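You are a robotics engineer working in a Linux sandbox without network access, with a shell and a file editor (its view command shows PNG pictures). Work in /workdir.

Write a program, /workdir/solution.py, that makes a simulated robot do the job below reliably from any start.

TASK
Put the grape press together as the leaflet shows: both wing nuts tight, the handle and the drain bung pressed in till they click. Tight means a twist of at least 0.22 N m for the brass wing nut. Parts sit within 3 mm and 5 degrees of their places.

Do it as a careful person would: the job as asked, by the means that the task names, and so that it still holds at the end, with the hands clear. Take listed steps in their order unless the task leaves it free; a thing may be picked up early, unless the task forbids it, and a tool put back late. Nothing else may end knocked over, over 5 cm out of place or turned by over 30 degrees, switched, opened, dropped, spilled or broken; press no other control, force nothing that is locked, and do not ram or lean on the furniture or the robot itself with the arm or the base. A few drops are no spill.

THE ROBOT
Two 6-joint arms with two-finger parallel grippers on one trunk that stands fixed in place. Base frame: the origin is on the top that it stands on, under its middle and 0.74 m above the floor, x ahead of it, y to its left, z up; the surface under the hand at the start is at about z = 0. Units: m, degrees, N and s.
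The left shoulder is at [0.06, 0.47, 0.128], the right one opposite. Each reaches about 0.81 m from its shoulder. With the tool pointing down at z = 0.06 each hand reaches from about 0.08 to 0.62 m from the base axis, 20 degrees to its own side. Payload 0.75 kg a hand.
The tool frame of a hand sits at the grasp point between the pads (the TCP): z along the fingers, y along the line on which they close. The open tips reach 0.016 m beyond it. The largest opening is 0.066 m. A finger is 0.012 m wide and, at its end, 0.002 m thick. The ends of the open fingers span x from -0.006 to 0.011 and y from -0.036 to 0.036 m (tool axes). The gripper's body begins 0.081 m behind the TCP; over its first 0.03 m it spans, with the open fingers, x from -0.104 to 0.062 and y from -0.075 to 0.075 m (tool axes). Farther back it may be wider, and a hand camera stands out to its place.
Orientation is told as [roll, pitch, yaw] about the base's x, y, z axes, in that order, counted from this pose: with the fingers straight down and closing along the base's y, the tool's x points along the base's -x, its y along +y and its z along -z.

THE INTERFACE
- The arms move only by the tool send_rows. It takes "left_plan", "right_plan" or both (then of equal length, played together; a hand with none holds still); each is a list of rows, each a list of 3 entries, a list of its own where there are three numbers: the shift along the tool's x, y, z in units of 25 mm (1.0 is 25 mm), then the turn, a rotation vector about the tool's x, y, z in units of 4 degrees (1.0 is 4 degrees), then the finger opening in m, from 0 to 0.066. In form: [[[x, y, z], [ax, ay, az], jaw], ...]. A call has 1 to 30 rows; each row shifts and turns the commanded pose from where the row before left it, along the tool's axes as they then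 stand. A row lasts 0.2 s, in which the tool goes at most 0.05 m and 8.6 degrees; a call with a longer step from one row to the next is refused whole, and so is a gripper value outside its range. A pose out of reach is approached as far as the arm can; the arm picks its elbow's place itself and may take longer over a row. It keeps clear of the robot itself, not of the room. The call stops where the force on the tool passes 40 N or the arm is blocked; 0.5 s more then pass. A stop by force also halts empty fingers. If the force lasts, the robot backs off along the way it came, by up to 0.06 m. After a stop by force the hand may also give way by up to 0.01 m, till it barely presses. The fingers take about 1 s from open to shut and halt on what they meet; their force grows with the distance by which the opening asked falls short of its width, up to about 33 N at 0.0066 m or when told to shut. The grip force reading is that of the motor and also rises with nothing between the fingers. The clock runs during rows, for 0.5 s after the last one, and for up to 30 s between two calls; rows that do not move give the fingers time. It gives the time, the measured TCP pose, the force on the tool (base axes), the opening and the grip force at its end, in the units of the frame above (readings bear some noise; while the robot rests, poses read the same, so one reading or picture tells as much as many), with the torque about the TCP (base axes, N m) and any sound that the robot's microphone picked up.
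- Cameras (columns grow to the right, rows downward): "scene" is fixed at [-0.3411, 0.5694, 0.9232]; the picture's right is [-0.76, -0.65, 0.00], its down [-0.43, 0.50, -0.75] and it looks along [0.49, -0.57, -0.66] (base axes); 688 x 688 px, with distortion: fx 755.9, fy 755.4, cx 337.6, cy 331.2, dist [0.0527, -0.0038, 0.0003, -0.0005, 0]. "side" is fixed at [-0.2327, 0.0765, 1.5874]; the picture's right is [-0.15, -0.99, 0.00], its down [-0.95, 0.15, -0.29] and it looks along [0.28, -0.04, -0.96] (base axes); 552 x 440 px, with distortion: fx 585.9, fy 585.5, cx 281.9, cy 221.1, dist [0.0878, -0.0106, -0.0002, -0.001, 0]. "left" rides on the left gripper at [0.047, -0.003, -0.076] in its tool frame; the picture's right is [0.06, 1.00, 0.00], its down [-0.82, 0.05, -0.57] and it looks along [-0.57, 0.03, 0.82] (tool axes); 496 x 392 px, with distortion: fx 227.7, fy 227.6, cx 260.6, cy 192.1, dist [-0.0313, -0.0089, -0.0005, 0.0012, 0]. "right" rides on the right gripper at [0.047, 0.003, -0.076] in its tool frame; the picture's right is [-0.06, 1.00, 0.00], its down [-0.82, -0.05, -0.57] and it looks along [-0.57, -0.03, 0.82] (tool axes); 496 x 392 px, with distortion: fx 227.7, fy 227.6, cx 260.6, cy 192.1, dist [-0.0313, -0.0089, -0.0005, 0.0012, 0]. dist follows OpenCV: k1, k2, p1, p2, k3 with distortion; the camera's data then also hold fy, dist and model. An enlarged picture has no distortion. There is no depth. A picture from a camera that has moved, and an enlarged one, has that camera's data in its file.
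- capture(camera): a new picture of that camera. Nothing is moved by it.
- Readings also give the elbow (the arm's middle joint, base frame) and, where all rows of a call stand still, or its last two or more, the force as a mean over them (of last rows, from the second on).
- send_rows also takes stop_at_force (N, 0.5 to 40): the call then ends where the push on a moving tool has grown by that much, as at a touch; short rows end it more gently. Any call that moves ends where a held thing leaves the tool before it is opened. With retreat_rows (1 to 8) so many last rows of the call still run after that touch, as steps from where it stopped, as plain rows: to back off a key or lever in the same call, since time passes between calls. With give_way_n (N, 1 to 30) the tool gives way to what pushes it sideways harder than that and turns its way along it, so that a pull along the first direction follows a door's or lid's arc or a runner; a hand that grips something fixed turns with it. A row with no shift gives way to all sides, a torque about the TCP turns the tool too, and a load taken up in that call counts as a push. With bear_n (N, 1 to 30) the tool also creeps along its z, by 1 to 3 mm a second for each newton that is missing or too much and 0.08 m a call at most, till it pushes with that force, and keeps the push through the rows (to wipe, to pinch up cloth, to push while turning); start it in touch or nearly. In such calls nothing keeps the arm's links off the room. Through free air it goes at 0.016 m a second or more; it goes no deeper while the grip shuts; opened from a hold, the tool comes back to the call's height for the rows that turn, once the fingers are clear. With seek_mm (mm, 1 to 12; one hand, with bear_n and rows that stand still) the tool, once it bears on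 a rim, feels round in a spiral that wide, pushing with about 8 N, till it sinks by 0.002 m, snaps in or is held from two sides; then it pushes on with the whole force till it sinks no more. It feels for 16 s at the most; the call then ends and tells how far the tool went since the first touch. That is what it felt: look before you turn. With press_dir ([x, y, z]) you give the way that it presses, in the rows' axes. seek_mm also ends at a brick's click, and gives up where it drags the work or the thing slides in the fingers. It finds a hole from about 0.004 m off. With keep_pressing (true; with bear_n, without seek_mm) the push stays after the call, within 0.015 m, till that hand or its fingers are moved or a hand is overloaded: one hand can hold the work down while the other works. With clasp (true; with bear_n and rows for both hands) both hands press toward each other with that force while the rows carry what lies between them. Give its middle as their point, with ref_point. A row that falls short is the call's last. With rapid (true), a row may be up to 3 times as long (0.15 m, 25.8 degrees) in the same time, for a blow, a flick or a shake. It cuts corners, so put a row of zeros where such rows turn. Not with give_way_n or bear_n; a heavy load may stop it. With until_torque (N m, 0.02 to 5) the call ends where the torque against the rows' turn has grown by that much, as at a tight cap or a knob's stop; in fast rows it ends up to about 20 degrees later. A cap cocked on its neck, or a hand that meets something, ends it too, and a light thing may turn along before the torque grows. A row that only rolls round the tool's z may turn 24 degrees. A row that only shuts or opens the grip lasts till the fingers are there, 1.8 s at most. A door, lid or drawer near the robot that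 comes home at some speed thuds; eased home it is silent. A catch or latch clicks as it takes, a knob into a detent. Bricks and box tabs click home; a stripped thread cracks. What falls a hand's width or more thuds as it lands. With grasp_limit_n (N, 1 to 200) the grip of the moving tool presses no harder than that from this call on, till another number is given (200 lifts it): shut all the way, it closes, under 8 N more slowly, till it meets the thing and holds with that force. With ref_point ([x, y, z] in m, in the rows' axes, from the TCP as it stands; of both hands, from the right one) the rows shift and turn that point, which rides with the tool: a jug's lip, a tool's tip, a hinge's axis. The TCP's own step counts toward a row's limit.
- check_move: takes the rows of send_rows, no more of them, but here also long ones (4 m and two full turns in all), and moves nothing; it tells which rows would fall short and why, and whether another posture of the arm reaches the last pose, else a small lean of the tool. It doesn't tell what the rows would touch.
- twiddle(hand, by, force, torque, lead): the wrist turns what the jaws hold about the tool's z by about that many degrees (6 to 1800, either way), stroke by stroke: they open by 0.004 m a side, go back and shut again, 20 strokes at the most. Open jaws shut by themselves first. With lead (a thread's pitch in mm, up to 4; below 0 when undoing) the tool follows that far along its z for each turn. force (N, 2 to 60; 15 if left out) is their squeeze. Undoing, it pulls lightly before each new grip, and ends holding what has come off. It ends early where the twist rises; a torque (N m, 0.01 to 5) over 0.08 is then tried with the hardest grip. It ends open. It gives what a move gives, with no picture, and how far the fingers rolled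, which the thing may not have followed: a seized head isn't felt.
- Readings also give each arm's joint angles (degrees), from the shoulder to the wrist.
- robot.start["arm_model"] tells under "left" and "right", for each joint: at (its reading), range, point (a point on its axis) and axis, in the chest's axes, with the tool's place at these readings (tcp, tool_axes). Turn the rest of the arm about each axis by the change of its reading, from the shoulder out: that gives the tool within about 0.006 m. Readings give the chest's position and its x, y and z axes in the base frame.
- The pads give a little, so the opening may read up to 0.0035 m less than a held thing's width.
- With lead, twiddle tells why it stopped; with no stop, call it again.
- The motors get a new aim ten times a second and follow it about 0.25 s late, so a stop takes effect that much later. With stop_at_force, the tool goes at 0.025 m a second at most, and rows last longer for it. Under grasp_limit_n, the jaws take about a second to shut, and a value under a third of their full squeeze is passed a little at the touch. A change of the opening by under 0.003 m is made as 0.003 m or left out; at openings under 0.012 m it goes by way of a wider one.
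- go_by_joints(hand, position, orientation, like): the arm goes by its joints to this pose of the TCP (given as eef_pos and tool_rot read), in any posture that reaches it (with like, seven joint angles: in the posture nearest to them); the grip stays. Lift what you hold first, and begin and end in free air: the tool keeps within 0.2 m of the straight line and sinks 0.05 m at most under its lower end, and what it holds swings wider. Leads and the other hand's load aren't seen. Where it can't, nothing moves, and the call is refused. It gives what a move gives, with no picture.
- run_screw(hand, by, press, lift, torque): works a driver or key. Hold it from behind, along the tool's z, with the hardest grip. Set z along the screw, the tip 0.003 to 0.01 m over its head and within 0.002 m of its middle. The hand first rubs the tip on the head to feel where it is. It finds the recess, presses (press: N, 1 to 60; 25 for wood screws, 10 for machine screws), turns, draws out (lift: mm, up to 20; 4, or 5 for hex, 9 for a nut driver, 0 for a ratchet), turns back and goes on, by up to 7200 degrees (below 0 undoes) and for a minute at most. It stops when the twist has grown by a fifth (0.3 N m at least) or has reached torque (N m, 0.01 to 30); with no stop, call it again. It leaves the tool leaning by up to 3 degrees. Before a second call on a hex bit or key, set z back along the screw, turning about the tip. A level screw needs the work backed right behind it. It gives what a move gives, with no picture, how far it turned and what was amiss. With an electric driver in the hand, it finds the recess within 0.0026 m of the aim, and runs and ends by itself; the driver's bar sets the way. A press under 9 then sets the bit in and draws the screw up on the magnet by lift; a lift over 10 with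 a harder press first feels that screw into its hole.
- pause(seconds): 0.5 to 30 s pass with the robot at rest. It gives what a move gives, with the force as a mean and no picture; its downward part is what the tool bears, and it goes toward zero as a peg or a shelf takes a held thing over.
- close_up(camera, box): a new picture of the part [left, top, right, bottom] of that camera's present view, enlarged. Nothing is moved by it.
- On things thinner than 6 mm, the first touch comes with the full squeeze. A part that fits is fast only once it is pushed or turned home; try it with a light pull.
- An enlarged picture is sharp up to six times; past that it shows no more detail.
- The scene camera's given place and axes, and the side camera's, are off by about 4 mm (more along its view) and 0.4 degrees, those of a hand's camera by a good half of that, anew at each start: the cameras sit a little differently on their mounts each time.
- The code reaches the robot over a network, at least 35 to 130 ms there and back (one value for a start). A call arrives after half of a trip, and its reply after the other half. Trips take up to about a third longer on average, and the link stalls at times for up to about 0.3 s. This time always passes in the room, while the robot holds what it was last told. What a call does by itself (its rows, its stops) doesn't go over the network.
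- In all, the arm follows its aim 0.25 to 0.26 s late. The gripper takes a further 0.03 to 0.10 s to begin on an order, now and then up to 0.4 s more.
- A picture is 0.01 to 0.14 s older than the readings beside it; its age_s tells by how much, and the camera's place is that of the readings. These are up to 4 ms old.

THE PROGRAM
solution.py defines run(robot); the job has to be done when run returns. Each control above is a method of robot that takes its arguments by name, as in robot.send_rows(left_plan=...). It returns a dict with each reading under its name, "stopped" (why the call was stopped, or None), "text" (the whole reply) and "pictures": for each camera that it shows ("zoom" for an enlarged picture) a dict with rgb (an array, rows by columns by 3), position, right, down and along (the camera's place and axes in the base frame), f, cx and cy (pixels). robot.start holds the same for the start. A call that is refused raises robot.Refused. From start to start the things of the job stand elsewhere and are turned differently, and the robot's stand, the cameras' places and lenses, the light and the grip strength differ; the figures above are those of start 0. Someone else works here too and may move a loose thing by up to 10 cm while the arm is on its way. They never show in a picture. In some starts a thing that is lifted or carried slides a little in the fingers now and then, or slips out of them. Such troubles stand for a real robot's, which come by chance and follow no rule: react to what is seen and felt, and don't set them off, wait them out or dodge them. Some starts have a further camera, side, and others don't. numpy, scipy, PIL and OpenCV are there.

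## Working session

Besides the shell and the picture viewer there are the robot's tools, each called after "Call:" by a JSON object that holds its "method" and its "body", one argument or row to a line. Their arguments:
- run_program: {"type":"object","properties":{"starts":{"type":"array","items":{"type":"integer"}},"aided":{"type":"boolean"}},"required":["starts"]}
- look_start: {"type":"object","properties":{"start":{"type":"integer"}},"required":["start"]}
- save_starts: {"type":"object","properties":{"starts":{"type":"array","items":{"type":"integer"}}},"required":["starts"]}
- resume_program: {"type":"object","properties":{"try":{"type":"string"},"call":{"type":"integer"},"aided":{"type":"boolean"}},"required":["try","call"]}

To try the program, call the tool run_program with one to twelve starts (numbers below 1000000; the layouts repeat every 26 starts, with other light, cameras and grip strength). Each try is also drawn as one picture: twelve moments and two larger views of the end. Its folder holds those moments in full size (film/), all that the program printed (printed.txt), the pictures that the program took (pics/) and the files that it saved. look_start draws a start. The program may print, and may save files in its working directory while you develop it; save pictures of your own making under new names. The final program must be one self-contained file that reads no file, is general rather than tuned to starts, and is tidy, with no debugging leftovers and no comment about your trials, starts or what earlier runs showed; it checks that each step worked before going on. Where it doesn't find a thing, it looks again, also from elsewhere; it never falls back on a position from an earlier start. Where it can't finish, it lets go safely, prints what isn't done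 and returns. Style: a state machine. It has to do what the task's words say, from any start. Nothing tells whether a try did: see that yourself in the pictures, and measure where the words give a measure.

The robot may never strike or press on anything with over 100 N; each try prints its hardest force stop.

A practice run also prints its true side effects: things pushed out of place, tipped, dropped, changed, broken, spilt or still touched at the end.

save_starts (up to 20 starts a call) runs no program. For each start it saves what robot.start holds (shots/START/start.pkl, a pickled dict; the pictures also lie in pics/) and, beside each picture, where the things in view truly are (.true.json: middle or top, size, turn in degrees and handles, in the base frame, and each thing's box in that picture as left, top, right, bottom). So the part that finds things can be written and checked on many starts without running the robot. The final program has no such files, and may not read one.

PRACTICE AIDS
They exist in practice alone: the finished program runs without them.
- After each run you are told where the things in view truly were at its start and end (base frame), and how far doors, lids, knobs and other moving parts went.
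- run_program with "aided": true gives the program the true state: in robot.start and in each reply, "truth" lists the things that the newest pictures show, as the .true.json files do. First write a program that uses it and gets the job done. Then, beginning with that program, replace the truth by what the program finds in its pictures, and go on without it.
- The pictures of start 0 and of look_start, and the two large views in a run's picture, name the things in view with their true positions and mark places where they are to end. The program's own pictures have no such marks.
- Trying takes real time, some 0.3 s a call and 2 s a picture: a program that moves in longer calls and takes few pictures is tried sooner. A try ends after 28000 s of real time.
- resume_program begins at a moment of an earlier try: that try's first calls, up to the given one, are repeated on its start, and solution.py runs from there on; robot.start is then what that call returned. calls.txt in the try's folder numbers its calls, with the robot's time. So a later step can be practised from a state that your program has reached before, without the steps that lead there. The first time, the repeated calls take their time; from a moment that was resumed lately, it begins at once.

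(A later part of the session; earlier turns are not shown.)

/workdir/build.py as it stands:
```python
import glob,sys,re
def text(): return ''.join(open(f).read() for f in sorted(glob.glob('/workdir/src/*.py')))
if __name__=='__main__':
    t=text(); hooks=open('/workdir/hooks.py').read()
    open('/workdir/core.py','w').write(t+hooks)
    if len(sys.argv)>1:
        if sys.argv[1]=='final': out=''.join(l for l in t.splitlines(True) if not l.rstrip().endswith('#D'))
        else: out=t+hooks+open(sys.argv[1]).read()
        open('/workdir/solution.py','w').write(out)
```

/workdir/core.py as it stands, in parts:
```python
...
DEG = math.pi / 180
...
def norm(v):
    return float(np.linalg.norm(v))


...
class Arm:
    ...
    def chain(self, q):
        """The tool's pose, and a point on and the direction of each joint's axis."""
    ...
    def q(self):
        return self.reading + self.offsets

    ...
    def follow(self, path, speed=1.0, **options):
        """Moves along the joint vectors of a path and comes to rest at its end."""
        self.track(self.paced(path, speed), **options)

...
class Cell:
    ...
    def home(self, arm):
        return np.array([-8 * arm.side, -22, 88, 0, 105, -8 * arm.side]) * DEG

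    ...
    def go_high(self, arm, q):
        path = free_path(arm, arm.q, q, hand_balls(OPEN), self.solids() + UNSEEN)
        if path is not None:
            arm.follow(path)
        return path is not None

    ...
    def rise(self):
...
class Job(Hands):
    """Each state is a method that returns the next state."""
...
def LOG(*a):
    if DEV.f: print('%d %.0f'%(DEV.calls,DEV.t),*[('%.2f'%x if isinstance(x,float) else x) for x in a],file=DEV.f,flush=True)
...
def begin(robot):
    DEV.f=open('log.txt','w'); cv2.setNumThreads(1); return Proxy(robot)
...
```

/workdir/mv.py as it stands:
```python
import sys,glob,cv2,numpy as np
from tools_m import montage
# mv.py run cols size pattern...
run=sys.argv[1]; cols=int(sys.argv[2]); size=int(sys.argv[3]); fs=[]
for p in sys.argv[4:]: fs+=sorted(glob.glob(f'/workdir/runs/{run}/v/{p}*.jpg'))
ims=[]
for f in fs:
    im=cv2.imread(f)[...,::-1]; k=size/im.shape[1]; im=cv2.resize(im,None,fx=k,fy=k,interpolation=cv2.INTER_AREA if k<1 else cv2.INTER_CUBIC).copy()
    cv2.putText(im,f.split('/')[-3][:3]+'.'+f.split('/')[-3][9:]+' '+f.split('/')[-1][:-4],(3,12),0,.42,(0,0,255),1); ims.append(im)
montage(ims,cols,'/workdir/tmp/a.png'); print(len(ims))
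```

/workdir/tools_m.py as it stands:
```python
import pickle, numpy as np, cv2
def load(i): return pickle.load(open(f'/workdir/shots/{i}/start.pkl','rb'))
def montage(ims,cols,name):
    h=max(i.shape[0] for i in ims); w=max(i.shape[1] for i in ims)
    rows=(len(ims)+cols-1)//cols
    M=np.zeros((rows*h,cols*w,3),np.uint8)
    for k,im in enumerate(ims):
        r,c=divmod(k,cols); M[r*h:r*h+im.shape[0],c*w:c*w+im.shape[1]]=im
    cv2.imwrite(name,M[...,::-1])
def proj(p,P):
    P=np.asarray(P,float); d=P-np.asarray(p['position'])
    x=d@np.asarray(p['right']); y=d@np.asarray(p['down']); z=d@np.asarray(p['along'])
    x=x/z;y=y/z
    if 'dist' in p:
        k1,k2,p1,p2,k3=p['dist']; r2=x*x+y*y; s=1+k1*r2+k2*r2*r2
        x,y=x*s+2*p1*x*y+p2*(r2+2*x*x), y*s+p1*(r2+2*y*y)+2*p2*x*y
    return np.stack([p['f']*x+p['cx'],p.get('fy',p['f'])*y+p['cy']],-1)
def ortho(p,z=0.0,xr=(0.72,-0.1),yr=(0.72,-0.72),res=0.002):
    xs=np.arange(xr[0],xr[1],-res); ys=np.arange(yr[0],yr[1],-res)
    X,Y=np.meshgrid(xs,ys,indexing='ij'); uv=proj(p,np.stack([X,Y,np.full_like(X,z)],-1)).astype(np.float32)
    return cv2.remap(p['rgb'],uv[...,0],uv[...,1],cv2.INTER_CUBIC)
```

Call:
{"method": "run_program", "body": {
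  "starts": [1,8,10,20]
}}

```text
start 1: the program ran to its end; ended at 331 s after 165 calls; force stops 0; side effects: none; picture: runs/034_start1/film.png
truly, at the start (base frame, m): oak stave middle [0.187, 0.308, 0.066], turned -84.0 degrees; oak stave middle [0.239, 0.313, 0.066], turned -84.0 degrees; oak stave middle [0.192, 0.262, 0.066], turned -84.0 degrees; oak stave middle [0.244, 0.267, 0.066], turned -84.0 degrees; oak stave middle [0.197, 0.216, 0.066], turned -84.0 degrees; oak stave middle [0.249, 0.222, 0.066], turned -84.0 degrees; oak stave middle [0.218, -0.187, 0.066], turned -98.0 degrees; oak stave middle [0.269, -0.193, 0.066], turned -98.0 degrees; oak stave middle [0.212, -0.232, 0.066], turned -98.0 degrees; oak stave middle [0.263, -0.239, 0.066], turned -98.0 degrees; oak stave middle [0.206, -0.278, 0.066], turned -98.0 degrees; oak stave middle [0.257, -0.285, 0.066], turned -98.0 degrees; black eared hoop middle [0.394, 0.188, 0.008], turned -83.0 degrees; tinned top hoop middle [0.418, -0.279, 0.01], turned -63.0 degrees; press follower middle [0.235, -0.547, 0.042], turned 29.0 degrees; red press beam middle [0.513, 0.456, 0.044], turned -101.0 degrees
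truly, at the end (base frame, m): oak stave middle [0.187, 0.308, 0.066], turned -84.0 degrees; oak stave middle [0.239, 0.313, 0.066], turned -84.0 degrees; oak stave middle [0.192, 0.262, 0.066], turned -84.0 degrees; oak stave middle [0.244, 0.267, 0.066], turned -84.0 degrees; oak stave middle [0.197, 0.216, 0.066], turned -84.0 degrees; oak stave middle [0.249, 0.222, 0.066], turned -84.0 degrees; oak stave middle [0.218, -0.187, 0.066], turned -98.0 degrees; oak stave middle [0.269, -0.193, 0.066], turned -98.0 degrees; oak stave middle [0.212, -0.232, 0.066], turned -98.0 degrees; oak stave middle [0.263, -0.239, 0.066], turned -98.0 degrees; oak stave middle [0.206, -0.278, 0.066], turned -98.0 degrees; oak stave middle [0.257, -0.285, 0.066], turned -98.0 degrees; black eared hoop middle [0.394, 0.188, 0.008], turned -83.0 degrees; tinned top hoop middle [0.418, -0.279, 0.01], turned -63.0 degrees; press follower middle [0.235, -0.547, 0.042], turned 29.0 degrees; red press beam middle [0.295, 0.001, 0.163], turned -90.0 degrees
END 2 t 331

start 8: the program ran to its end; ended at 216 s after 140 calls; force stops 13, the hardest at 40 N; side effects: gp beam is still touched; picture: runs/034_start8/film.png
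truly, at the start (base frame, m): oak stave middle [0.127, 0.121, 0.066], turned -57.0 degrees; oak stave middle [0.171, 0.149, 0.066], turned -57.0 degrees; oak stave middle [0.152, 0.082, 0.066], turned -57.0 degrees; oak stave middle [0.196, 0.111, 0.066], turned -57.0 degrees; oak stave middle [0.178, 0.044, 0.066], turned -57.0 degrees; oak stave middle [0.221, 0.072, 0.066], turned -57.0 degrees; oak stave middle [0.204, -0.331, 0.066], turned -87.0 degrees; oak stave middle [0.256, -0.329, 0.066], turned -87.0 degrees; oak stave middle [0.206, -0.377, 0.066], turned -87.0 degrees; oak stave middle [0.258, -0.374, 0.066], turned -87.0 degrees; oak stave middle [0.209, -0.423, 0.066], turned -87.0 degrees; oak stave middle [0.261, -0.42, 0.066], turned -87.0 degrees; black eared hoop middle [0.406, 0.112, 0.008], turned -80.0 degrees; tinned top hoop middle [0.414, -0.235, 0.01], turned -79.0 degrees; press follower middle [0.47, -0.492, 0.042], turned 85.0 degrees; red press beam middle [0.319, 0.41, 0.044], turned 45.0 degrees
truly, at the end (base frame, m): oak stave middle [0.127, 0.121, 0.066], turned -57.0 degrees; oak stave middle [0.171, 0.149, 0.066], turned -57.0 degrees; oak stave middle [0.152, 0.082, 0.066], turned -57.0 degrees; oak stave middle [0.196, 0.111, 0.066], turned -57.0 degrees; oak stave middle [0.178, 0.044, 0.066], turned -57.0 degrees; oak stave middle [0.221, 0.072, 0.066], turned -57.0 degrees; oak stave middle [0.204, -0.331, 0.066], turned -87.0 degrees; oak stave middle [0.256, -0.329, 0.066], turned -87.0 degrees; oak stave middle [0.206, -0.377, 0.066], turned -87.0 degrees; oak stave middle [0.258, -0.374, 0.066], turned -87.0 degrees; oak stave middle [0.209, -0.423, 0.066], turned -87.0 degrees; oak stave middle [0.261, -0.42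, 0.066], turned -87.0 degrees; black eared hoop middle [0.406, 0.112, 0.008], turned -80.0 degrees; tinned top hoop middle [0.414, -0.235, 0.01], turned -79.0 degrees; press follower middle [0.47, -0.492, 0.042], turned 85.0 degrees; red press beam middle [0.162, -0.095, 0.165], turned 94.0 degrees
Setback in put_down: stopped in row 28 (left hand): the force on the tool passed its limit at 40 N (the readings are fro
Setback in recover: stopped in row 9 (left hand): the force on the tool passed its limit at 40 N (the readings are from 
Setback in put_down: stopped in row 3 (left hand): the force on the tool passed its limit at 40 N (the readings are from
Setback in put_down: stopped in row 3 (left hand): the force on the tool passed its limit at 40 N (the readings are from
Setback in put_down: stopped in row 4 (left hand): the force on the tool passed its limit at 40 N (the readings are from
Setback in put_down: stopped in row 3 (left hand): the force on the tool passed its limit at 40 N (the readings are from
Setback in put_down: stopped in row 4 (left hand): the force on the tool passed its limit at 40 N (the readings are from
Setback in put_down: stopped in row 3 (left hand): the force on the tool passed its limit at 40 N (the readings are from
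Setback in put_down: stopped in row 3 (left hand): the force on the tool passed its limit at 40 N (the readings are from
Setback in put_down: stopped in row 4 (left hand): the force on the tool passed its limit at 40 N (the readings are from
Setback in put_down: stopped in row 4 (left hand): the force on the tool passed its limit at 40 N (the readings are from
Setback in put_down: stopped in row 3 (left hand): the force on the tool passed its limit at 40 N (the readings are from
Setback in put_down: stopped in row 3 (left hand): the force on the tool passed its limit at 40 N (the readings are from
SKIP beam
END 0 t 216

start 10: the program ran to its end; ended at 255 s after 159 calls; force stops 13, the hardest at 40 N; side effects: gp beam is still touched; gp beam does not stay where it was left; picture: runs/034_start10/film.png
truly, at the start (base frame, m): oak stave middle [0.115, 0.068, 0.066], turned -52.0 degrees; oak stave middle [0.156, 0.101, 0.066], turned -52.0 degrees; oak stave middle [0.144, 0.032, 0.066], turned -52.0 degrees; oak stave middle [0.185, 0.064, 0.066], turned -52.0 degrees; oak stave middle [0.172, -0.004, 0.066], turned -52.0 degrees; oak stave middle [0.213, 0.028, 0.066], turned -52.0 degrees; oak stave middle [0.232, -0.322, 0.066], turned -89.0 degrees; oak stave middle [0.284, -0.32, 0.066], turned -89.0 degrees; oak stave middle [0.233, -0.368, 0.066], turned -89.0 degrees; oak stave middle [0.285, -0.366, 0.066], turned -89.0 degrees; oak stave middle [0.234, -0.414, 0.066], turned -89.0 degrees; oak stave middle [0.286, -0.412, 0.066], turned -89.0 degrees; black eared hoop middle [0.405, 0.088, 0.008], turned -87.0 degrees; tinned top hoop middle [0.481, -0.476, 0.01], turned -13.0 degrees; press follower middle [0.189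, -0.595, 0.042], turned 97.0 degrees; red press beam middle [0.133, 0.316, 0.044], turned -139.0 degrees
truly, at the end (base frame, m): oak stave middle [0.115, 0.068, 0.066], turned -52.0 degrees; oak stave middle [0.156, 0.101, 0.066], turned -52.0 degrees; oak stave middle [0.144, 0.032, 0.066], turned -52.0 degrees; oak stave middle [0.185, 0.064, 0.066], turned -52.0 degrees; oak stave middle [0.172, -0.004, 0.066], turned -52.0 degrees; oak stave middle [0.213, 0.028, 0.066], turned -52.0 degrees; oak stave middle [0.232, -0.322, 0.066], turned -89.0 degrees; oak stave middle [0.284, -0.32, 0.066], turned -89.0 degrees; oak stave middle [0.233, -0.368, 0.066], turned -89.0 degrees; oak stave middle [0.285, -0.366, 0.066], turned -89.0 degrees; oak stave middle [0.234, -0.414, 0.066], turned -89.0 degrees; oak stave middle [0.286, -0.412, 0.066], turned -89.0 degrees; black eared hoop middle [0.405, 0.088, 0.008], turned -87.0 degrees; tinned top hoop middle [0.481, -0.476, 0.01], turned -13.0 degrees; press follower middle [0.189, -0.595, 0.042], turned 97.0 degrees; red press beam middle [0.249, 0.163, 0.182], turned 175.0 degrees
Setback in insert: stopped in row 4 (right hand): the force on the tool passed its limit at 40 N (the readings are from 
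Setback in recover: stopped in row 9 (right hand): the force on the tool passed its limit at 40 N (the readings are from
Setback in put_down: stopped in row 3 (right hand): the force on the tool passed its limit at 40 N (the readings are fro
Setback in put_down: stopped in row 3 (right hand): the force on the tool passed its limit at 40 N (the readings are fro
Setback in put_down: stopped in row 4 (right hand): the force on the tool passed its limit at 40 N (the readings are fro
Setback in put_down: stopped in row 3 (right hand): the force on the tool passed its limit at 40 N (the readings are fro
Setback in put_down: stopped in row 4 (right hand): the force on the tool passed its limit at 40 N (the readings are fro
Setback in put_down: stopped in row 5 (right hand): the force on the tool passed its limit at 40 N (the readings are fro
Setback in put_down: stopped in row 4 (right hand): the force on the tool passed its limit at 40 N (the readings are fro
Setback in put_down: stopped in row 3 (right hand): the force on the tool passed its limit at 40 N (the readings are fro
Setback in put_down: stopped in row 5 (right hand): the force on the tool passed its limit at 40 N (the readings are fro
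Setback in put_down: stopped in row 5 (right hand): the force on the tool passed its limit at 40 N (the readings are fro
Setback in put_down: stopped in row 3 (right hand): the force on the tool passed its limit at 40 N (the readings are fro
SKIP beam
END 0 t 255

start 20: the program ran to its end; ended at 275 s after 144 calls; force stops 0; side effects: none; picture: runs/034_start20/film.png
truly, at the start (base frame, m): oak stave middle [0.115, 0.268, 0.066], turned -70.0 degrees; oak stave middle [0.163, 0.286, 0.066], turned -70.0 degrees; oak stave middle [0.13, 0.225, 0.066], turned -70.0 degrees; oak stave middle [0.179, 0.243, 0.066], turned -70.0 degrees; oak stave middle [0.146, 0.181, 0.066], turned -70.0 degrees; oak stave middle [0.195, 0.199, 0.066], turned -70.0 degrees; oak stave middle [0.262, -0.11, 0.066], turned -112.0 degrees; oak stave middle [0.31, -0.13, 0.066], turned -112.0 degrees; oak stave middle [0.244, -0.153, 0.066], turned -112.0 degrees; oak stave middle [0.292, -0.172, 0.066], turned -112.0 degrees; oak stave middle [0.227, -0.195, 0.066], turned -112.0 degrees; oak stave middle [0.275, -0.215, 0.066], turned -112.0 degrees; black eared hoop middle [0.363, 0.33, 0.008], turned -74.0 degrees; tinned top hoop middle [0.509, -0.213, 0.01], turned 114.0 degrees; press follower middle [0.468, -0.392, 0.042], turned 73.0 degrees; red press beam middle [0.198, 0.587, 0.044], turned -53.0 degrees
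truly, at the end (base frame, m): oak stave middle [0.115, 0.268, 0.066], turned -70.0 degrees; oak stave middle [0.163, 0.286, 0.066], turned -70.0 degrees; oak stave middle [0.13, 0.225, 0.066], turned -70.0 degrees; oak stave middle [0.179, 0.243, 0.066], turned -70.0 degrees; oak stave middle [0.146, 0.181, 0.066], turned -70.0 degrees; oak stave middle [0.195, 0.199, 0.066], turned -70.0 degrees; oak stave middle [0.262, -0.11, 0.066], turned -112.0 degrees; oak stave middle [0.31, -0.13, 0.066], turned -112.0 degrees; oak stave middle [0.244, -0.153, 0.066], turned -112.0 degrees; oak stave middle [0.292, -0.172, 0.066], turned -112.0 degrees; oak stave middle [0.227, -0.195, 0.066], turned -112.0 degrees; oak stave middle [0.275, -0.215, 0.066], turned -112.0 degrees; black eared hoop middle [0.363, 0.33, 0.008], turned -74.0 degrees; tinned top hoop middle [0.509, -0.213, 0.01], turned 114.0 degrees; press follower middle [0.468, -0.392, 0.042], turned 73.0 degrees; red press beam middle [0.296, 0.099, 0.163], turned -90.0 degrees
END 2 t 275
```

```bash
cd /workdir && for s in 1 20; do ./lg 034_start$s 150 | tail -n +2; done; for s in 8 10; do ./lg 034_start$s 330 | sed -n 2,16p; done
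```

```text
67 137 share [('l', 0, 1.5)]
67 137 == beam left grip 10 1.45 [ 0.52  0.46 -0.  ] [0.3  0.   0.12]
69 150 refit beam [2.9 -1.4 2.3|-0.3 -0.5 0.1] 0.71 619
71 154 at [-0.2 -0.7 0.1|0.0 0.0 0.1] q [  1.22   6.93 112.99 -12.13  30.65  20.66]
72 155 shut [-0.1 -0.9 0.2|0.0 -0.0 0.0] 9.80 32.80
75 162 hold beam [0.7 0.4 -0.9|-0.2 1.3 -0.0] 0.63 671 w 9.80
77 164 base [-0.3 -0.9 -0.1|-0.1 -0.3 0.0] 0.57 283
80 168 over [0.5 -0.6 31.7|0.0 0.0 -0.2]
81 170 gate [-0.3 -0.1 -1.2|-0.4 -0.2 -0.1]
82 170 hold beam [0.1 0.2 -0.0|-0.0 0.0 0.1] 0.63 671 w 9.80
83 176 sway [-2.3 1.3 -11.5|1.2 0.9 0.0]
84 176 hold beam [-3.8 -0.0 2.4|-0.0 -3.6 -0.2] 0.64 669 w 9.80
85 178 down [1.3 0.7 -0.5|-0.1 -0.3 0.2]
89 183 refit beam [1.1 0.4 -1.7|0.1 -1.2 0.3] 0.65 643
89 183 seated [1.1 0.4 -1.7|0.1 -1.2 0.3] high -1.24 False
89 183 share [('l', 0, 99)]
89 183 == relay handle left grip 9 0.24 [0.37 0.52 0.01] [0.37 0.51 0.  ]
91 191 refit handle [3.6 0.2 -1.1|1.6 -1.0 1.0] 0.61 486
93 195 at [-0.7 -0.7 1.5|0.1 0.2 -0.1] q [ -8.44  -0.77 138.05  32.08  32.81  15.58]
97 200 shut [0.9 -0.3 1.7|-0.2 -0.5 0.2] 14.80 33.30
99 202 hold handle [0.2 -0.8 0.2|3.7 -0.2 -1.2] 0.65 476 w 14.80
101 207 hold handle [-0.2 0.3 0.4|0.0 -0.4 0.4] 0.65 471 w 14.80
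103 211 down 2.98
106 215 share [('l', 0, np.float64(1.3))]
106 215 == handle left grip 3 1.27 [0.37 0.51 0.  ] [0.3  0.   0.19]
108 219 refit handle [-3.3 5.8 -1.3|-0.2 0.6 -1.3] 0.52 414
110 223 at [-0.4 -0.4 -0.7|-0.0 0.2 0.1] q [ -0.31  -1.09 137.75  26.08  32.26 -64.87]
111 224 shut [0.3 -0.4 -0.6|-0.0 0.1 -0.2] 23.50 33.40
114 232 hold handle [0.3 0.3 -1.7|0.0 0.2 0.6] 0.51 455 w 23.50
114 232 hold handle [0.3 0.3 -1.7|0.0 0.2 0.6] 0.51 455 w 23.50
116 234 base [-0.7 -0.4 -0.4|0.0 0.0 0.0] 0.65 278
119 238 over [2.3 1.2 16.1|-0.0 0.1 0.5]
120 240 gate [-0.8 0.6 -1.2|-0.2 -0.1 -0.2]
121 240 hold handle [-0.2 0.2 0.2|-0.4 -0.3 0.1] 0.49 455 w 23.50
121 240 hold handle [-0.2 0.2 0.1|-0.4 -0.3 0.1] 0.50 453 w 23.50
122 247 sway [2.5 1.9 -1.4|0.5 -0.2 0.2]
123 247 hold handle [0.2 0.0 -0.3|-0.1 0.5 -0.1] 0.50 453 w 23.50
123 247 hold handle [0.2 0.0 -0.3|-0.1 0.5 -0.1] 0.50 453 w 23.50
124 254 sway [2.6 1.0 -1.4|0.2 -0.2 0.2]
125 254 hold handle [0.1 -0.0 -0.1|-0.0 0.4 -0.0] 0.51 452 w 23.50
125 254 hold handle [0.0 -0.1 -0.1|0.0 0.4 -0.1] 0.51 452 w 23.50
126 261 sway [0.3 0.8 -1.5|0.4 -0.1 -0.0]
127 261 hold handle [0.1 -0.0 -0.2|-0.0 0.3 -0.0] 0.52 455 w 23.50
127 261 hold handle [0.0 -0.0 -0.2|0.1 0.2 -0.0] 0.52 454 w 23.50
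130 265 hold handle [0.0 0.0 0.0|0.0 0.1 -0.1] 0.51 453 w 23.50
130 265 hold handle [0.0 -0.0 0.0|0.1 0.0 -0.1] 0.52 452 w 23.50
132 267 base [-0.4 -0.2 -0.5|0.0 -0.1 0.1] 0.65 249
135 272 over [-0.1 0.8 16.7|0.1 0.1 0.1]
136 274 gate [0.8 -0.4 -1.3|-0.4 -0.3 -0.0]
137 274 hold handle [-0.1 -0.3 -0.0|0.6 -0.1 -0.2] 0.50 454 w 23.50
137 274 hold handle [-0.1 -0.3 -0.0|0.6 -0.1 -0.1] 0.50 454 w 23.50
138 280 sway [0.9 0.1 -1.3|0.1 0.0 -0.1]
139 280 hold handle [0.2 0.0 -0.3|-0.1 0.9 -0.0] 0.51 453 w 23.50
139 280 hold handle [0.2 0.0 -0.3|-0.0 0.9 -0.1] 0.51 453 w 23.50
140 287 sway [-0.8 -1.7 -2.1|-0.0 0.0 -0.2]
141 287 hold handle [0.2 0.1 -0.4|-0.0 1.0 -0.1] 0.50 449 w 23.50
141 287 hold handle [0.2 0.1 -0.4|-0.0 1.0 -0.1] 0.50 449 w 23.50
142 290 more [-0.4 -1.6 -1.8|-0.8 -0.2 -0.1]
143 296 sway [-1.1 -2.2 -12.4|1.0 0.7 -0.2]
144 296 hold handle [-0.4 -0.0 0.4|-0.4 -0.5 0.0] 0.52 453 w 23.50
144 296 hold handle [-0.4 0.1 0.4|-0.6 -0.5 0.1] 0.53 453 w 23.50
145 298 down [-1.0 -3.1 0.9|-0.7 -0.2 -0.3]
149 302 refit handle [0.7 1.3 -2.5|1.6 -0.2 0.6] 0.52 492
149 302 seated [-0.9 -2.1 -2.0|0.8 -0.4 0.3] high -1.20 False
149 302 press right 11 0.83 [ 57.5   17.6   68.59  14.21  72.09 -35.19]
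152 311 refit handle [1.1 3.6 0.9|-0.8 -0.4 -0.0] 0.44 497
157 318 6 [-0.4  -0.9   4.44] [-0.8 -2.7 14.2]
158 320 9 [-0.72 -0.91  3.92] [-0.9 -0.5 17.3]
159 321 !! send_rows None ['heard: snap'] 
159 321 12 [-1.05 -0.84  3.59] [-1.6 -1.  19.1]
162 325 refit handle [-0.9 -0.0 -1.1|-0.2 2.6 -0.1] 0.47 486
163 325 refit handle [0.0 0.1 0.0|0.0 0.1 -0.1] 0.47 492
163 325 seated [-0.6 1.6 -2.1|-0.1 1.9 0.2] high -1.74 True
165 331 END 2 cpu 42.40
69 140 share [('l', 0, 0.5)]
69 140 == beam left grip 7 0.51 [ 0.19  0.59 -0.  ] [0.29 0.1  0.12]
71 152 refit beam [-0.4 0.4 -0.6|-0.0 0.3 -0.2] 0.73 619
72 155 at [-1.9 -0.3 -2.8|-0.4 0.4 -0.0] q [ 41.6  -27.63 143.91   0.05  64.47   4.46]
76 160 shut [-1.3 -0.7 -0.8|-0.0 0.2 0.1] 9.70 32.60
79 168 hold beam [0.5 -0.2 0.2|-0.2 1.5 0.2] 0.73 485 w 9.70
81 169 base [0.3 0.1 0.4|-0.1 0.2 0.1] 0.65 622
83 172 over [-0.4 0.2 32.9|0.0 0.0 -0.0]
84 174 gate [0.3 0.1 -3.7|-0.1 -0.1 -0.0]
85 174 hold beam [-0.1 -0.2 0.1|-0.3 -0.1 -0.1] 0.74 483 w 9.70
86 176 down [0.0 -0.4 -1.0|-0.1 -0.1 0.0]
90 180 refit beam [-0.3 0.1 -1.3|0.1 1.7 0.0] 0.72 635
90 180 seated [-0.3 0.1 -1.3|0.1 1.7 0.0] high -0.65 False
90 180 share [('l', 0, 99)]
90 180 == relay handle left grip 14 0.39 [0.53 0.49 0.01] [0.52 0.48 0.  ]
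92 187 refit handle [0.5 4.2 -3.6|-1.8 1.0 0.3] 0.42 433
94 191 at [-0.2 -0.5 -0.7|-0.1 -0.2 -0.0] q [ -8.27  23.02 101.77  23.84  51.73 -29.75]
95 193 shut [-0.5 -0.2 -0.6|-0.0 -0.1 0.1] 14.60 32.30
97 194 hold handle [-0.2 0.4 -0.0|0.3 -0.3 -1.2] 0.41 340 w 14.60
97 194 hold handle [-0.1 0.4 0.0|0.5 -0.3 -1.3] 0.40 340 w 14.60
99 199 hold handle [0.3 -0.2 -0.4|0.3 0.2 0.1] 0.40 342 w 14.60
99 199 hold handle [0.3 -0.2 -0.4|0.4 0.2 0.1] 0.40 341 w 14.60
101 203 down 3.36
104 208 share [('l', 0, np.float64(0.7))]
104 208 == handle left grip 1 0.69 [0.52 0.48 0.  ] [0.29 0.1  0.19]
106 211 refit handle [-4.5 0.9 -3.6|-1.3 1.1 6.3] 0.48 416
108 215 at [-0.3 -1.0 -0.2|-0.0 0.2 -0.4] q [ 1.93 29.15 88.91 -1.51 63.18 -3.26]
111 219 shut [-0.7 -0.6 0.1|0.0 0.2 -0.3] 23.50 33.40
114 227 hold handle [0.0 -0.6 1.0|-0.0 1.7 0.3] 0.45 440 w 23.50
114 227 hold handle [-0.1 -0.9 -0.2|0.3 -1.4 0.5] 0.44 439 w 23.50
116 229 base [0.9 -0.4 0.5|0.1 0.0 -0.1] 0.60 621
117 231 over [0.2 0.0 17.0|0.0 0.2 0.2]
118 232 gate [-0.2 -0.7 -4.7|0.0 0.0 -0.1]
119 232 hold handle [2.7 -0.3 -2.2|0.8 3.0 0.2] 0.41 424 w 23.50
119 232 hold handle [1.4 -0.6 -2.4|1.3 -1.4 0.1] 0.45 450 w 23.50
120 240 sway [0.5 0.9 -7.6|1.1 0.6 0.2]
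121 240 hold handle [-0.3 -0.5 -0.9|1.1 -0.4 -0.3] 0.41 431 w 23.50
121 240 hold handle [-2.2 0.0 0.9|-0.2 -0.2 -0.2] 0.42 426 w 23.50
122 242 down [-1.0 0.2 0.3|0.0 -0.1 -0.1]
126 246 refit handle [2.3 0.2 -0.4|0.6 0.5 -0.6] 0.35 458
126 246 seated [2.3 -0.1 0.4|0.6 0.4 -0.8] high 1.01 False
126 246 press left 8 0.17 [ -57.23   16.48   65.79   -0.06   98.45 -146.46]
129 254 refit handle [-2.7 0.2 -1.2|-1.5 3.0 0.6] 0.35 453
135 263 6 [-0.85  0.77  1.95] [-7.8 13.6  0.2]
136 264 9 [-0.75  0.69  1.85] [-0.4  2.2 14.4]
137 265 12 [-0.44 -0.09  1.24] [-0.7  0.5 17.9]
138 266 !! send_rows None ['heard: snap'] 
138 266 15 [-0.8   0.29  0.74] [-0.6  1.1 25.7]
141 270 refit handle [-0.6 -0.2 -1.1|-0.8 0.9 0.2] 0.36 462
142 270 refit handle [-0.3 1.1 -1.5|0.7 0.5 -0.0] 0.38 461
142 270 seated [-1.2 1.0 -3.5|-1.0 4.8 -0.0] high -1.98 True
144 275 END 2 cpu 40.66
68 138 share [('l', 0, 99)]
68 138 == relay beam left grip 3 0.55 [ 0.32  0.41 -0.  ] [ 0.1  -0.12  0.  ]
70 154 refit beam [-1.1 -1.4 0.9|0.0 -0.1 0.1] 0.68 700
72 158 at [-0.8 -0.4 -1.1|0.1 0.3 -0.1] q [ -2.87   1.01 125.64 -15.94  67.77 139.39]
75 161 shut [-0.3 0.2 0.3|-0.0 -0.1 0.2] 33.70 33.20
77 163 hold beam [-0.6 0.3 0.1|-0.0 0.0 0.5] 0.45 224 w 33.70
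77 163 hold beam [-0.5 0.3 0.0|-0.1 0.1 0.2] 0.45 227 w 33.70
78 170 !! send_rows stopped in row 28 (left hand): the force on the tool passed its limit at 40 N (the readings are from after the stop); the commanded pose is now the measured one [] 
78 170 SETBACK put_down beam stopped in row 28 (left hand): the force on the tool passed its limit at 40 N (the readings are from after the stop); the commanded pose is now the measured one ['    self.send(aims, **options)', '  File "solution.py", line 1053, in send']
81 171 snap held left [ 0.12 -0.12  0.07] w 33.70
82 174 !! send_rows stopped in row 9 (left hand): the force on the tool passed its limit at 40 N (the readings are from after the stop); the commanded pose is now the measured one [] 
82 174 SETBACK recover beam stopped in row 9 (left hand): the force on the tool passed its limit at 40 N (the readings are from after the stop); the commanded pose is now the measured one ['    self.send(aims, **options)', '  File "solution.py", line 1053, in send']
85 175 snap held left [ 0.12 -0.13  0.1 ] w 33.70
87 177 hold beam [3.2 -0.6 1.7|-0.5 0.4 -0.4] 0.56 225 w 33.70
88 179 !! send_rows stopped in row 3 (left hand): the force on the tool passed its limit at 40 N (the readings are from after the stop); the commanded pose is now the measured one [] 
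68 142 share [('r', 0, 99)]
68 142 == relay beam left grip 6 0.43 [0.14 0.31 0.  ] [0.22 0.18 0.  ]
70 156 refit beam [-0.6 1.6 -0.5|-0.4 -0.5 -0.2] 0.80 490
72 160 at [-1.1 0.1 -1.9|0.4 0.2 -0.1] q [-61.18 -21.79 140.01  -1.99  71.37 -11.67]
76 166 shut [-1.0 0.7 -0.7|0.0 0.1 0.1] 9.60 33.10
78 168 hold beam [-0.2 -0.1 -0.3|0.1 0.0 -0.1] 0.74 329 w 9.60
80 171 hold beam [-0.2 0.1 -0.3|-0.1 -0.4 -0.1] 0.74 336 w 9.60
82 176 down 5.23
85 180 share [('r', 0, np.float64(1.1))]
85 180 == beam right grip 11 1.15 [0.22 0.18 0.  ] [ 0.3  -0.1   0.12]
88 190 refit beam [3.2 4.7 -0.6|0.5 0.1 0.2] 0.68 556
90 194 at [-0.1 -0.5 1.2|0.1 -0.1 0.1] q [ 72.47  43.54  57.51  17.72  41.02 -27.24]
94 199 shut [0.0 -1.3 -3.7|-0.4 -0.0 -0.0] 9.60 33.10
96 203 !! send_rows stopped in row 4 (right hand): the force on the tool passed its limit at 40 N (the readings are from after the stop); the commanded pose is now the measured one [] 
96 203 SETBACK insert beam stopped in row 4 (right hand): the force on the tool passed its limit at 40 N (the readings are from after the stop); the commanded pose is now the measured one ['    self.send(aims, **options)', '  File "solution.py", line 1053, in send']
```

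```bash
cd /workdir && ./lg 034_start10 130 | sed -n 16,40p; grep -n "" runs/034_start10/calls.txt | sed -n 94,104p | cut -c1-250; ./py mv.py 034_start8 2 500 0081_snap; cp tmp/a.png tmp/b.png;  ./py mv.py 034_start10 2 500 0099_snap; ./py -c "
import cv2,numpy as np
a=cv2.imread('tmp/a.png');b=cv2.imread('tmp/b.png');cv2.imwrite('tmp/a.png',np.vstack([b,a]))"
```

```text
96 203 SETBACK insert beam stopped in row 4 (right hand): the force on the tool passed its limit at 40 N (the readings are from af
99 204 snap held right [0.22 0.17 0.1 ] w 9.60
100 206 !! send_rows stopped in row 9 (right hand): the force on the tool passed its limit at 40 N (the readings are from after th
100 206 SETBACK recover beam stopped in row 9 (right hand): the force on the tool passed its limit at 40 N (the readings are from 
103 207 snap held right [0.23 0.18 0.13] w 9.60
105 210 hold beam [-17.3 0.6 11.4|-0.5 -8.2 0.2] 0.70 618 w 9.60
106 212 !! send_rows stopped in row 3 (right hand): the force on the tool passed its limit at 40 N (the readings are from after th
106 212 SETBACK put_down beam stopped in row 3 (right hand): the force on the tool passed its limit at 40 N (the readings are from
109 213 snap held right [0.23 0.17 0.16] w 9.60
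111 216 hold beam [0.4 -0.2 -0.1|-0.1 0.4 -0.1] 0.67 619 w 9.60
112 218 !! send_rows stopped in row 3 (right hand): the force on the tool passed its limit at 40 N (the readings are from after th
112 218 SETBACK put_down beam stopped in row 3 (right hand): the force on the tool passed its limit at 40 N (the readings are from
115 219 snap held right [0.23 0.17 0.22] w 9.60
116 219 hold beam [-0.0 0.0 -0.0|0.0 0.0 0.0] 0.70 620 w 9.60
117 222 !! send_rows stopped in row 4 (right hand): the force on the tool passed its limit at 40 N (the readings are from after th
117 222 SETBACK put_down beam stopped in row 4 (right hand): the force on the tool passed its limit at 40 N (the readings are from
120 223 snap held right [0.24 0.17 0.22] w 9.60
122 225 hold beam [0.3 -0.2 -0.1|-0.1 0.3 -0.0] 0.68 619 w 9.60
123 227 !! send_rows stopped in row 3 (right hand): the force on the tool passed its limit at 40 N (the readings are from after th
123 227 SETBACK put_down beam stopped in row 3 (right hand): the force on the tool passed its limit at 40 N (the readings are from
126 228 snap held right [0.23 0.17 0.24] w 9.60
127 228 hold beam [-0.1 0.0 -0.1|-0.1 -0.1 -0.0] 0.67 616 w 9.60
128 231 !! send_rows stopped in row 4 (right hand): the force on the tool passed its limit at 40 N (the readings are from after th
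128 231 SETBACK put_down beam stopped in row 4 (right hand): the force on the tool passed its limit at 40 N (the readings are from
131 232 snap held right [0.24 0.17 0.24] w 9.60
94:94 199.2 s send_rows
95:95 201.3 s send_rows
96:96 202.8 s send_rows
97:97 203.7 s send_rows
98:98 203.8 s capture
99:99 204.0 s capture
100:100 206.5 s send_rows
101:101 207.3 s send_rows
102:102 207.5 s capture
103:103 207.6 s capture
104:104 210.1 s send_rows
2
2
```

View /workdir/tmp/a.png

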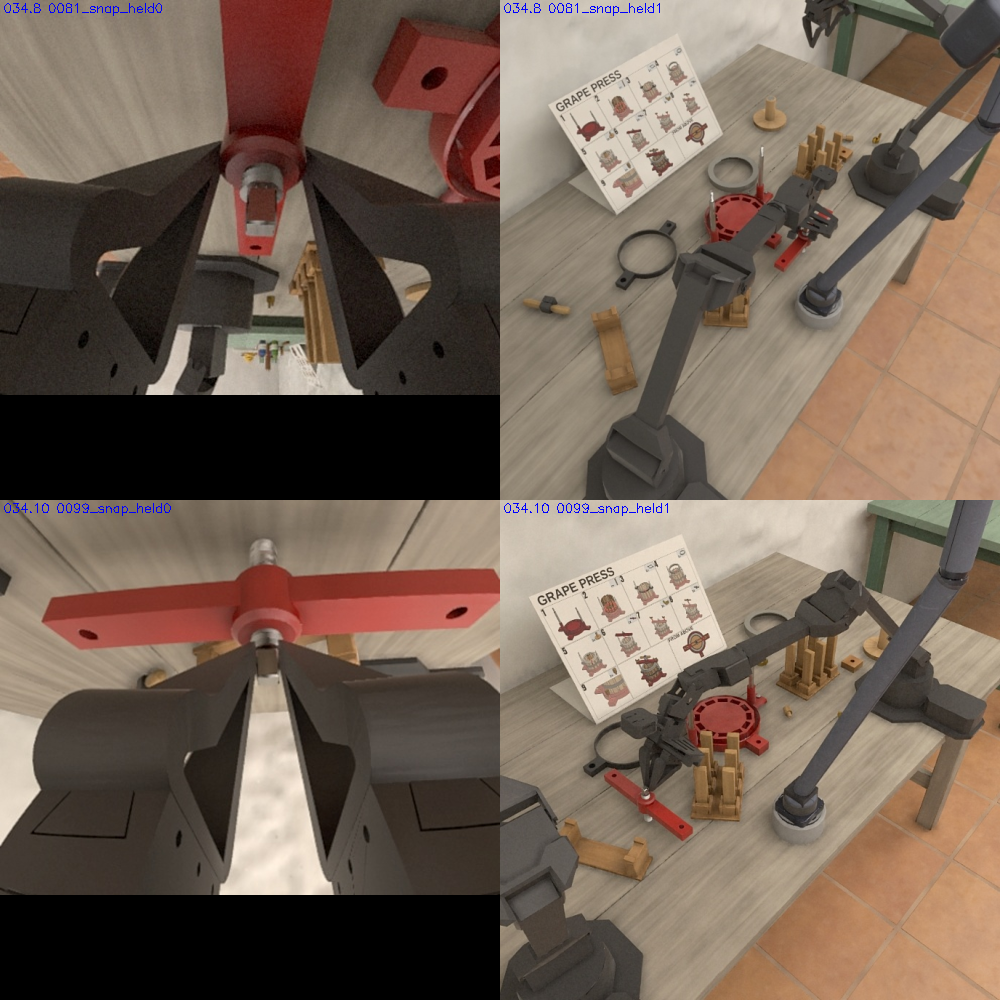

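```bash
cd /workdir && cat > x_16.py <<'EOF'

def run(robot):
    robot=begin(robot); c=Job(robot); c.rise(); out=[]
    for arm in c.arms: c.go_high(arm,c.home(arm))
    for arm in c.arms:
        def Q(q3,el=24):
            bend=q3-11.2; q2=90-el-bend/2-11.2
            return np.array([-40*arm.side,q2,q3,0,150-q2-q3,0])*DEG
        def mv(a,speed,tag,**k):
            st=0
            try: arm.follow([arm.q]+a,speed,relax=False,learn=False)
            except Stopped: st=1
            T,p,ax=arm.chain(arm.q); tau=np.cross(ax,p[3]-p)@arm.force
            LOG(arm.hand,tag,speed,'q3 %.0f'%(arm.q[2]/DEG),'STOP' if st else '','F %.0f'%norm(arm.force),tau[:3])
            out.append((arm.hand,tag,speed,st,arm.q,arm.force)); return st
        c.go_high(arm,Q(95))
        for speed in (1.0,0.3) if arm.side>0 else (1.0,):
            for q3 in (70,60,53,47,41,35):
                mv([Q(q3+20)],.5,'pre')
                st=mv([Q(q3)],speed,'out')
                st+=mv([Q(q3+20)],speed,'in')
                if st: break
            for k in range(4):
                if not mv([Q(90)],.5,'back'): break
        if arm.side<0:
            for q3a,q3b in ((90,60),(60,45),(45,30),(30,45),(45,60),(60,90)):
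                a,b=Q(q3a),Q(q3b); m=(a+b)/2
                m[1],m[2]=(a[1],b[2]) if q3b<q3a else (b[1],a[2])
                mv([m],.7,'stair1'); mv([b],.7,'stair2')
        c.go_high(arm,c.home(arm))
    pickle.dump(out,open('f.pkl','wb'))
EOF
python3 build.py x_16.py
```

```text
(no output)
```

Call:
{"method": "run_program", "body": {
  "starts": [8,10]
}}

```text
start 8: the program ran to its end; ended at 155 s after 79 calls; force stops 2, the hardest at 40 N; side effects: none; picture: runs/035_start8/film.png
truly, at the start (base frame, m): oak stave middle [0.127, 0.121, 0.066], turned -57.0 degrees; oak stave middle [0.171, 0.149, 0.066], turned -57.0 degrees; oak stave middle [0.152, 0.082, 0.066], turned -57.0 degrees; oak stave middle [0.196, 0.111, 0.066], turned -57.0 degrees; oak stave middle [0.178, 0.044, 0.066], turned -57.0 degrees; oak stave middle [0.221, 0.072, 0.066], turned -57.0 degrees; oak stave middle [0.204, -0.331, 0.066], turned -87.0 degrees; oak stave middle [0.256, -0.329, 0.066], turned -87.0 degrees; oak stave middle [0.206, -0.377, 0.066], turned -87.0 degrees; oak stave middle [0.258, -0.374, 0.066], turned -87.0 degrees; oak stave middle [0.209, -0.423, 0.066], turned -87.0 degrees; oak stave middle [0.261, -0.42, 0.066], turned -87.0 degrees; black eared hoop middle [0.406, 0.112, 0.008], turned -80.0 degrees; tinned top hoop middle [0.414, -0.235, 0.01], turned -79.0 degrees; press follower middle [0.47, -0.492, 0.042], turned 85.0 degrees; red press beam middle [0.319, 0.41, 0.044], turned 45.0 degrees
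truly, at the end (base frame, m): oak stave middle [0.127, 0.121, 0.066], turned -57.0 degrees; oak stave middle [0.171, 0.149, 0.066], turned -57.0 degrees; oak stave middle [0.152, 0.082, 0.066], turned -57.0 degrees; oak stave middle [0.196, 0.111, 0.066], turned -57.0 degrees; oak stave middle [0.178, 0.044, 0.066], turned -57.0 degrees; oak stave middle [0.221, 0.072, 0.066], turned -57.0 degrees; oak stave middle [0.204, -0.331, 0.066], turned -87.0 degrees; oak stave middle [0.256, -0.329, 0.066], turned -87.0 degrees; oak stave middle [0.206, -0.377, 0.066], turned -87.0 degrees; oak stave middle [0.258, -0.374, 0.066], turned -87.0 degrees; oak stave middle [0.209, -0.423, 0.066], turned -87.0 degrees; oak stave middle [0.261, -0.42, 0.066], turned -87.0 degrees; black eared hoop middle [0.406, 0.112, 0.008], turned -80.0 degrees; tinned top hoop middle [0.414, -0.235, 0.01], turned -79.0 degrees; press follower middle [0.47, -0.492, 0.042], turned 85.0 degrees; red press beam middle [0.319, 0.41, 0.044], turned 45.0 degrees

start 10: the program ran to its end; ended at 162 s after 79 calls; force stops 0; side effects: none; picture: runs/035_start10/film.png
truly, at the start (base frame, m): oak stave middle [0.115, 0.068, 0.066], turned -52.0 degrees; oak stave middle [0.156, 0.101, 0.066], turned -52.0 degrees; oak stave middle [0.144, 0.032, 0.066], turned -52.0 degrees; oak stave middle [0.185, 0.064, 0.066], turned -52.0 degrees; oak stave middle [0.172, -0.004, 0.066], turned -52.0 degrees; oak stave middle [0.213, 0.028, 0.066], turned -52.0 degrees; oak stave middle [0.232, -0.322, 0.066], turned -89.0 degrees; oak stave middle [0.284, -0.32, 0.066], turned -89.0 degrees; oak stave middle [0.233, -0.368, 0.066], turned -89.0 degrees; oak stave middle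 [0.285, -0.366, 0.066], turned -89.0 degrees; oak stave middle [0.234, -0.414, 0.066], turned -89.0 degrees; oak stave middle [0.286, -0.412, 0.066], turned -89.0 degrees; black eared hoop middle [0.405, 0.088, 0.008], turned -87.0 degrees; tinned top hoop middle [0.481, -0.476, 0.01], turned -13.0 degrees; press follower middle [0.189, -0.595, 0.042], turned 97.0 degrees; red press beam middle [0.133, 0.316, 0.044], turned -139.0 degrees
truly, at the end (base frame, m): oak stave middle [0.115, 0.068, 0.066], turned -52.0 degrees; oak stave middle [0.156, 0.101, 0.066], turned -52.0 degrees; oak stave middle [0.144, 0.032, 0.066], turned -52.0 degrees; oak stave middle [0.185, 0.064, 0.066], turned -52.0 degrees; oak stave middle [0.172, -0.004, 0.066], turned -52.0 degrees; oak stave middle [0.213, 0.028, 0.066], turned -52.0 degrees; oak stave middle [0.232, -0.322, 0.066], turned -89.0 degrees; oak stave middle [0.284, -0.32, 0.066], turned -89.0 degrees; oak stave middle [0.233, -0.368, 0.066], turned -89.0 degrees; oak stave middle [0.285, -0.366, 0.066], turned -89.0 degrees; oak stave middle [0.234, -0.414, 0.066], turned -89.0 degrees; oak stave middle [0.286, -0.412, 0.066], turned -89.0 degrees; black eared hoop middle [0.405, 0.088, 0.008], turned -87.0 degrees; tinned top hoop middle [0.481, -0.476, 0.01], turned -13.0 degrees; press follower middle [0.189, -0.595, 0.042], turned 97.0 degrees; red press beam middle [0.133, 0.316, 0.044], turned -139.0 degrees
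```

```bash
cd /workdir && paste <(grep -v pre runs/035_start8/log.txt | grep -v '!!' | cut -d' ' -f3- | cut -c1-62) <(grep -v pre runs/035_start10/log.txt | grep -v '!!'| cut -d' ' -f3- | cut -c1-62) | column -t -s$'\t'
```

```text
bash: column: command not found
```

```bash
cd /workdir && paste <(grep -v pre runs/035_start8/log.txt | grep -v '!!' | cut -d' ' -f3- | cut -c1-62) <(grep -v pre runs/035_start10/log.txt | grep -v '!!'| cut -d' ' -f3- | cut -c1-62)
```

```text
left out 1.00 q3 70  F 22 [-0.1  -1.74  2.42]	left out 1.00 q3 70  F 23 [-0.21 -1.37  2.78]
left in 1.00 q3 90  F 21 [-0.12  3.52 -2.05]	left in 1.00 q3 90  F 21 [-0.02  3.3  -2.16]
left out 1.00 q3 60  F 26 [ 0.37 -1.94  2.2 ]	left out 1.00 q3 59  F 28 [ 0.1  -1.67  2.56]
left in 1.00 q3 80  F 22 [-0.16  3.86 -1.61]	left in 1.00 q3 80  F 23 [ 0.16  3.53 -1.97]
left out 1.00 q3 53  F 27 [-0.47 -2.02  1.91]	left out 1.00 q3 52  F 30 [ 0.03 -1.76  2.26]
left in 1.00 q3 73  F 25 [-0.17  3.55 -1.93]	left in 1.00 q3 73  F 25 [ 0.02  3.49 -2.09]
left out 1.00 q3 47  F 28 [-0.12 -2.54  1.38]	left out 1.00 q3 46  F 32 [-0.15 -2.21  1.85]
left in 1.00 q3 67  F 27 [-0.33  4.1  -1.57]	left in 1.00 q3 67  F 27 [-0.11  3.74 -1.88]
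left out 1.00 q3 41  F 24 [ 0.3  -2.19  0.75]	left out 1.00 q3 41  F 34 [-0.46 -2.38  1.43]
left in 1.00 q3 61  F 28 [-0.35  3.86 -1.54]	left in 1.00 q3 61  F 30 [-0.05  3.87 -1.78]
left out 1.00 q3 35  F 33 [-0.   -2.17  1.  ]	left out 1.00 q3 34  F 37 [ 0.24 -2.57  0.87]
left in 1.00 q3 55  F 30 [-0.33  3.81 -1.43]	left in 1.00 q3 55  F 32 [ 0.73  3.42 -1.83]
left back 0.50 q3 90  F 20 [ 0.07  3.23 -1.99]	left back 0.50 q3 90  F 21 [-0.39  3.34 -2.15]
left out 0.30 q3 70  F 22 [-0.12 -2.11  2.2 ]	left out 0.30 q3 70  F 23 [ 0.22 -1.67  2.59]
left in 0.30 q3 90  F 20 [-0.12  3.85 -1.69]	left in 0.30 q3 90  F 21 [-0.11  3.39 -2.12]
left out 0.30 q3 60  F 26 [ 0.09 -2.37  1.99]	left out 0.30 q3 60  F 26 [ 0.02 -1.36  2.59]
left in 0.30 q3 80  F 22 [ 0.21  3.59 -1.87]	left in 0.30 q3 80  F 24 [ 0.23  3.49 -2.16]
left out 0.30 q3 53  F 27 [-0.31 -2.22  1.83]	left out 0.30 q3 52  F 30 [ 0.2  -2.1   2.14]
left in 0.30 q3 73  F 24 [-0.34  3.88 -1.65]	left in 0.30 q3 73  F 25 [ 0.16  3.55 -2.02]
left out 0.30 q3 47  F 29 [ 0.17 -2.43  1.51]	left out 0.30 q3 47  F 33 [-0.29 -2.2   1.89]
left in 0.30 q3 67  F 26 [-0.32  3.98 -1.57]	left in 0.30 q3 66  F 28 [-0.1   3.84 -1.87]
left out 0.30 q3 41  F 32 [-0.13 -2.09  1.49]	left out 0.30 q3 40  F 35 [-0.16 -2.28  1.46]
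left in 0.30 q3 62  F 29 [ 0.2   4.44 -1.43]	left in 0.30 q3 61  F 29 [ 0.52  3.32 -2.04]
left out 0.30 q3 36  F 34 [ 0.21 -2.64  0.83]	left out 0.30 q3 34  F 37 [ 0.36 -2.12  1.14]
left in 0.30 q3 55  F 31 [-0.45  4.67 -1.08]	left in 0.30 q3 55  F 33 [ 0.17  3.69 -1.86]
left back 0.50 q3 90  F 21 [ 0.22  4.03 -1.68]	left back 0.50 q3 90  F 21 [ 0.29  3.71 -2.  ]
right out 1.00 q3 70  F 24 [-0.04 -1.39  2.83]	right out 1.00 q3 69  F 22 [ 0.23 -1.86  2.28]
right in 1.00 q3 90  F 20 [ 0.33  2.85 -2.35]	right in 1.00 q3 90  F 20 [-0.09  3.43 -1.81]
right out 1.00 q3 60  F 27 [ 0.16 -1.59  2.59]	right out 1.00 q3 59  F 24 [ 0.14 -2.01  1.95]
right in 1.00 q3 80  F 24 [-0.35  3.91 -1.92]	right in 1.00 q3 80  F 22 [-0.02  3.81 -1.72]
right out 1.00 q3 53  F 29 [ 0.   -1.95  2.12]	right out 1.00 q3 52  F 27 [-0.24 -1.83  1.89]
right in 1.00 q3 73  F 25 [-0.02  3.3  -2.17]	right in 1.00 q3 73  F 24 [ 0.35  3.38 -1.96]
right out 1.00 q3 46  F 32 [-0.2  -1.85  1.99]	right out 1.00 q3 47  F 30 [-0.23 -2.03  1.7 ]
right in 1.00 q3 67  F 27 [ 0.35  3.76 -1.88]	right in 1.00 q3 67  F 26 [-0.38  3.64 -1.72]
right out 1.00 q3 41  F 35 [-0.02 -1.65  1.85]	right out 1.00 q3 41  F 31 [-0.19 -2.1   1.37]
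right in 1.00 q3 61  F 28 [-0.5   3.73 -1.66]	right in 1.00 q3 61  F 28 [ 0.05  4.15 -1.4 ]
right out 1.00 q3 35  F 37 [-0.02 -2.39  1.14]	right out 1.00 q3 34  F 32 [-0.27 -2.23  0.82]
right in 1.00 q3 56  F 32 [-0.7   3.89 -1.67]	right in 1.00 q3 55  F 25 [-0.05  4.12 -0.69]
right back 0.50 q3 90  F 21 [ 0.28  3.33 -2.09]	right back 0.50 q3 90  F 20 [ 0.37  3.36 -1.9 ]
right stair1 0.70 q3 60  F 14 [0.19 0.61 2.07]	right stair1 0.70 q3 59  F 15 [0.09 0.97 2.34]
right stair2 0.70 q3 60  F 3 [ 0.2  -1.77 -0.78]	right stair2 0.70 q3 61  F 8 [ 0.42 -1.94 -0.12]
right stair1 0.70 q3 45  F 20 [0.2  0.97 2.26]	right stair1 0.70 q3 45  F 13 [0.56 2.13 2.18]
right stair2 0.70 q3 45  F 33 [-0.25 -2.31  1.75]	right stair2 0.70 q3 46  F 6 [-0.09 -2.58 -0.96]
right stair1 0.70 q3 31  F 12 [0.48 1.68 1.44]	right stair1 0.70 q3 29  F 21 [0.3  0.85 1.38]
right stair2 0.70 q3 30  F 16 [-0.36 -1.81 -1.66]	right stair2 0.70 q3 32  F 9 [-0.47 -1.76 -1.33]
right stair1 0.70 q3 31 STOP F 6 [ 0.12 -1.51 -0.45]	right stair1 0.70 q3 31  F 8 [-0.48  3.92  2.17]
right stair2 0.70 q3 32 STOP F 35 [-0.54 -2.29  0.79]	right stair2 0.70 q3 45  F 7 [ 0.26 -2.21 -1.63]
right stair1 0.70 q3 45  F 35 [-0.2   3.59 -1.28]	right stair1 0.70 q3 45  F 8 [-0.16  4.4   2.47]
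right stair2 0.70 q3 60  F 5 [-0.54 -2.46 -1.56]	right stair2 0.70 q3 61  F 3 [ 0.15  0.36 -0.25]
right stair1 0.70 q3 60  F 28 [ 0.13  3.33 -1.82]	right stair1 0.70 q3 59  F 9 [-0.39  3.35  0.8 ]
right stair2 0.70 q3 90  F 7 [ 0.37 -2.08 -2.15]	right stair2 0.70 q3 90  F 11 [-0.53  0.8  -1.75]
```

```bash
cd /workdir && ./py mv.py 034_start20 3 496 0092 0097 0106 0114 0126 0129 && cp tmp/a.png tmp/b.png && ./py mv.py 034_start1 3 496 0108 0121 0149 && ./py -c "
import cv2,numpy as np
a=cv2.imread('tmp/a.png');b=cv2.imread('tmp/b.png');cv2.imwrite('tmp/a.png',np.vstack([b,a]))"
```

```text
6
3
```

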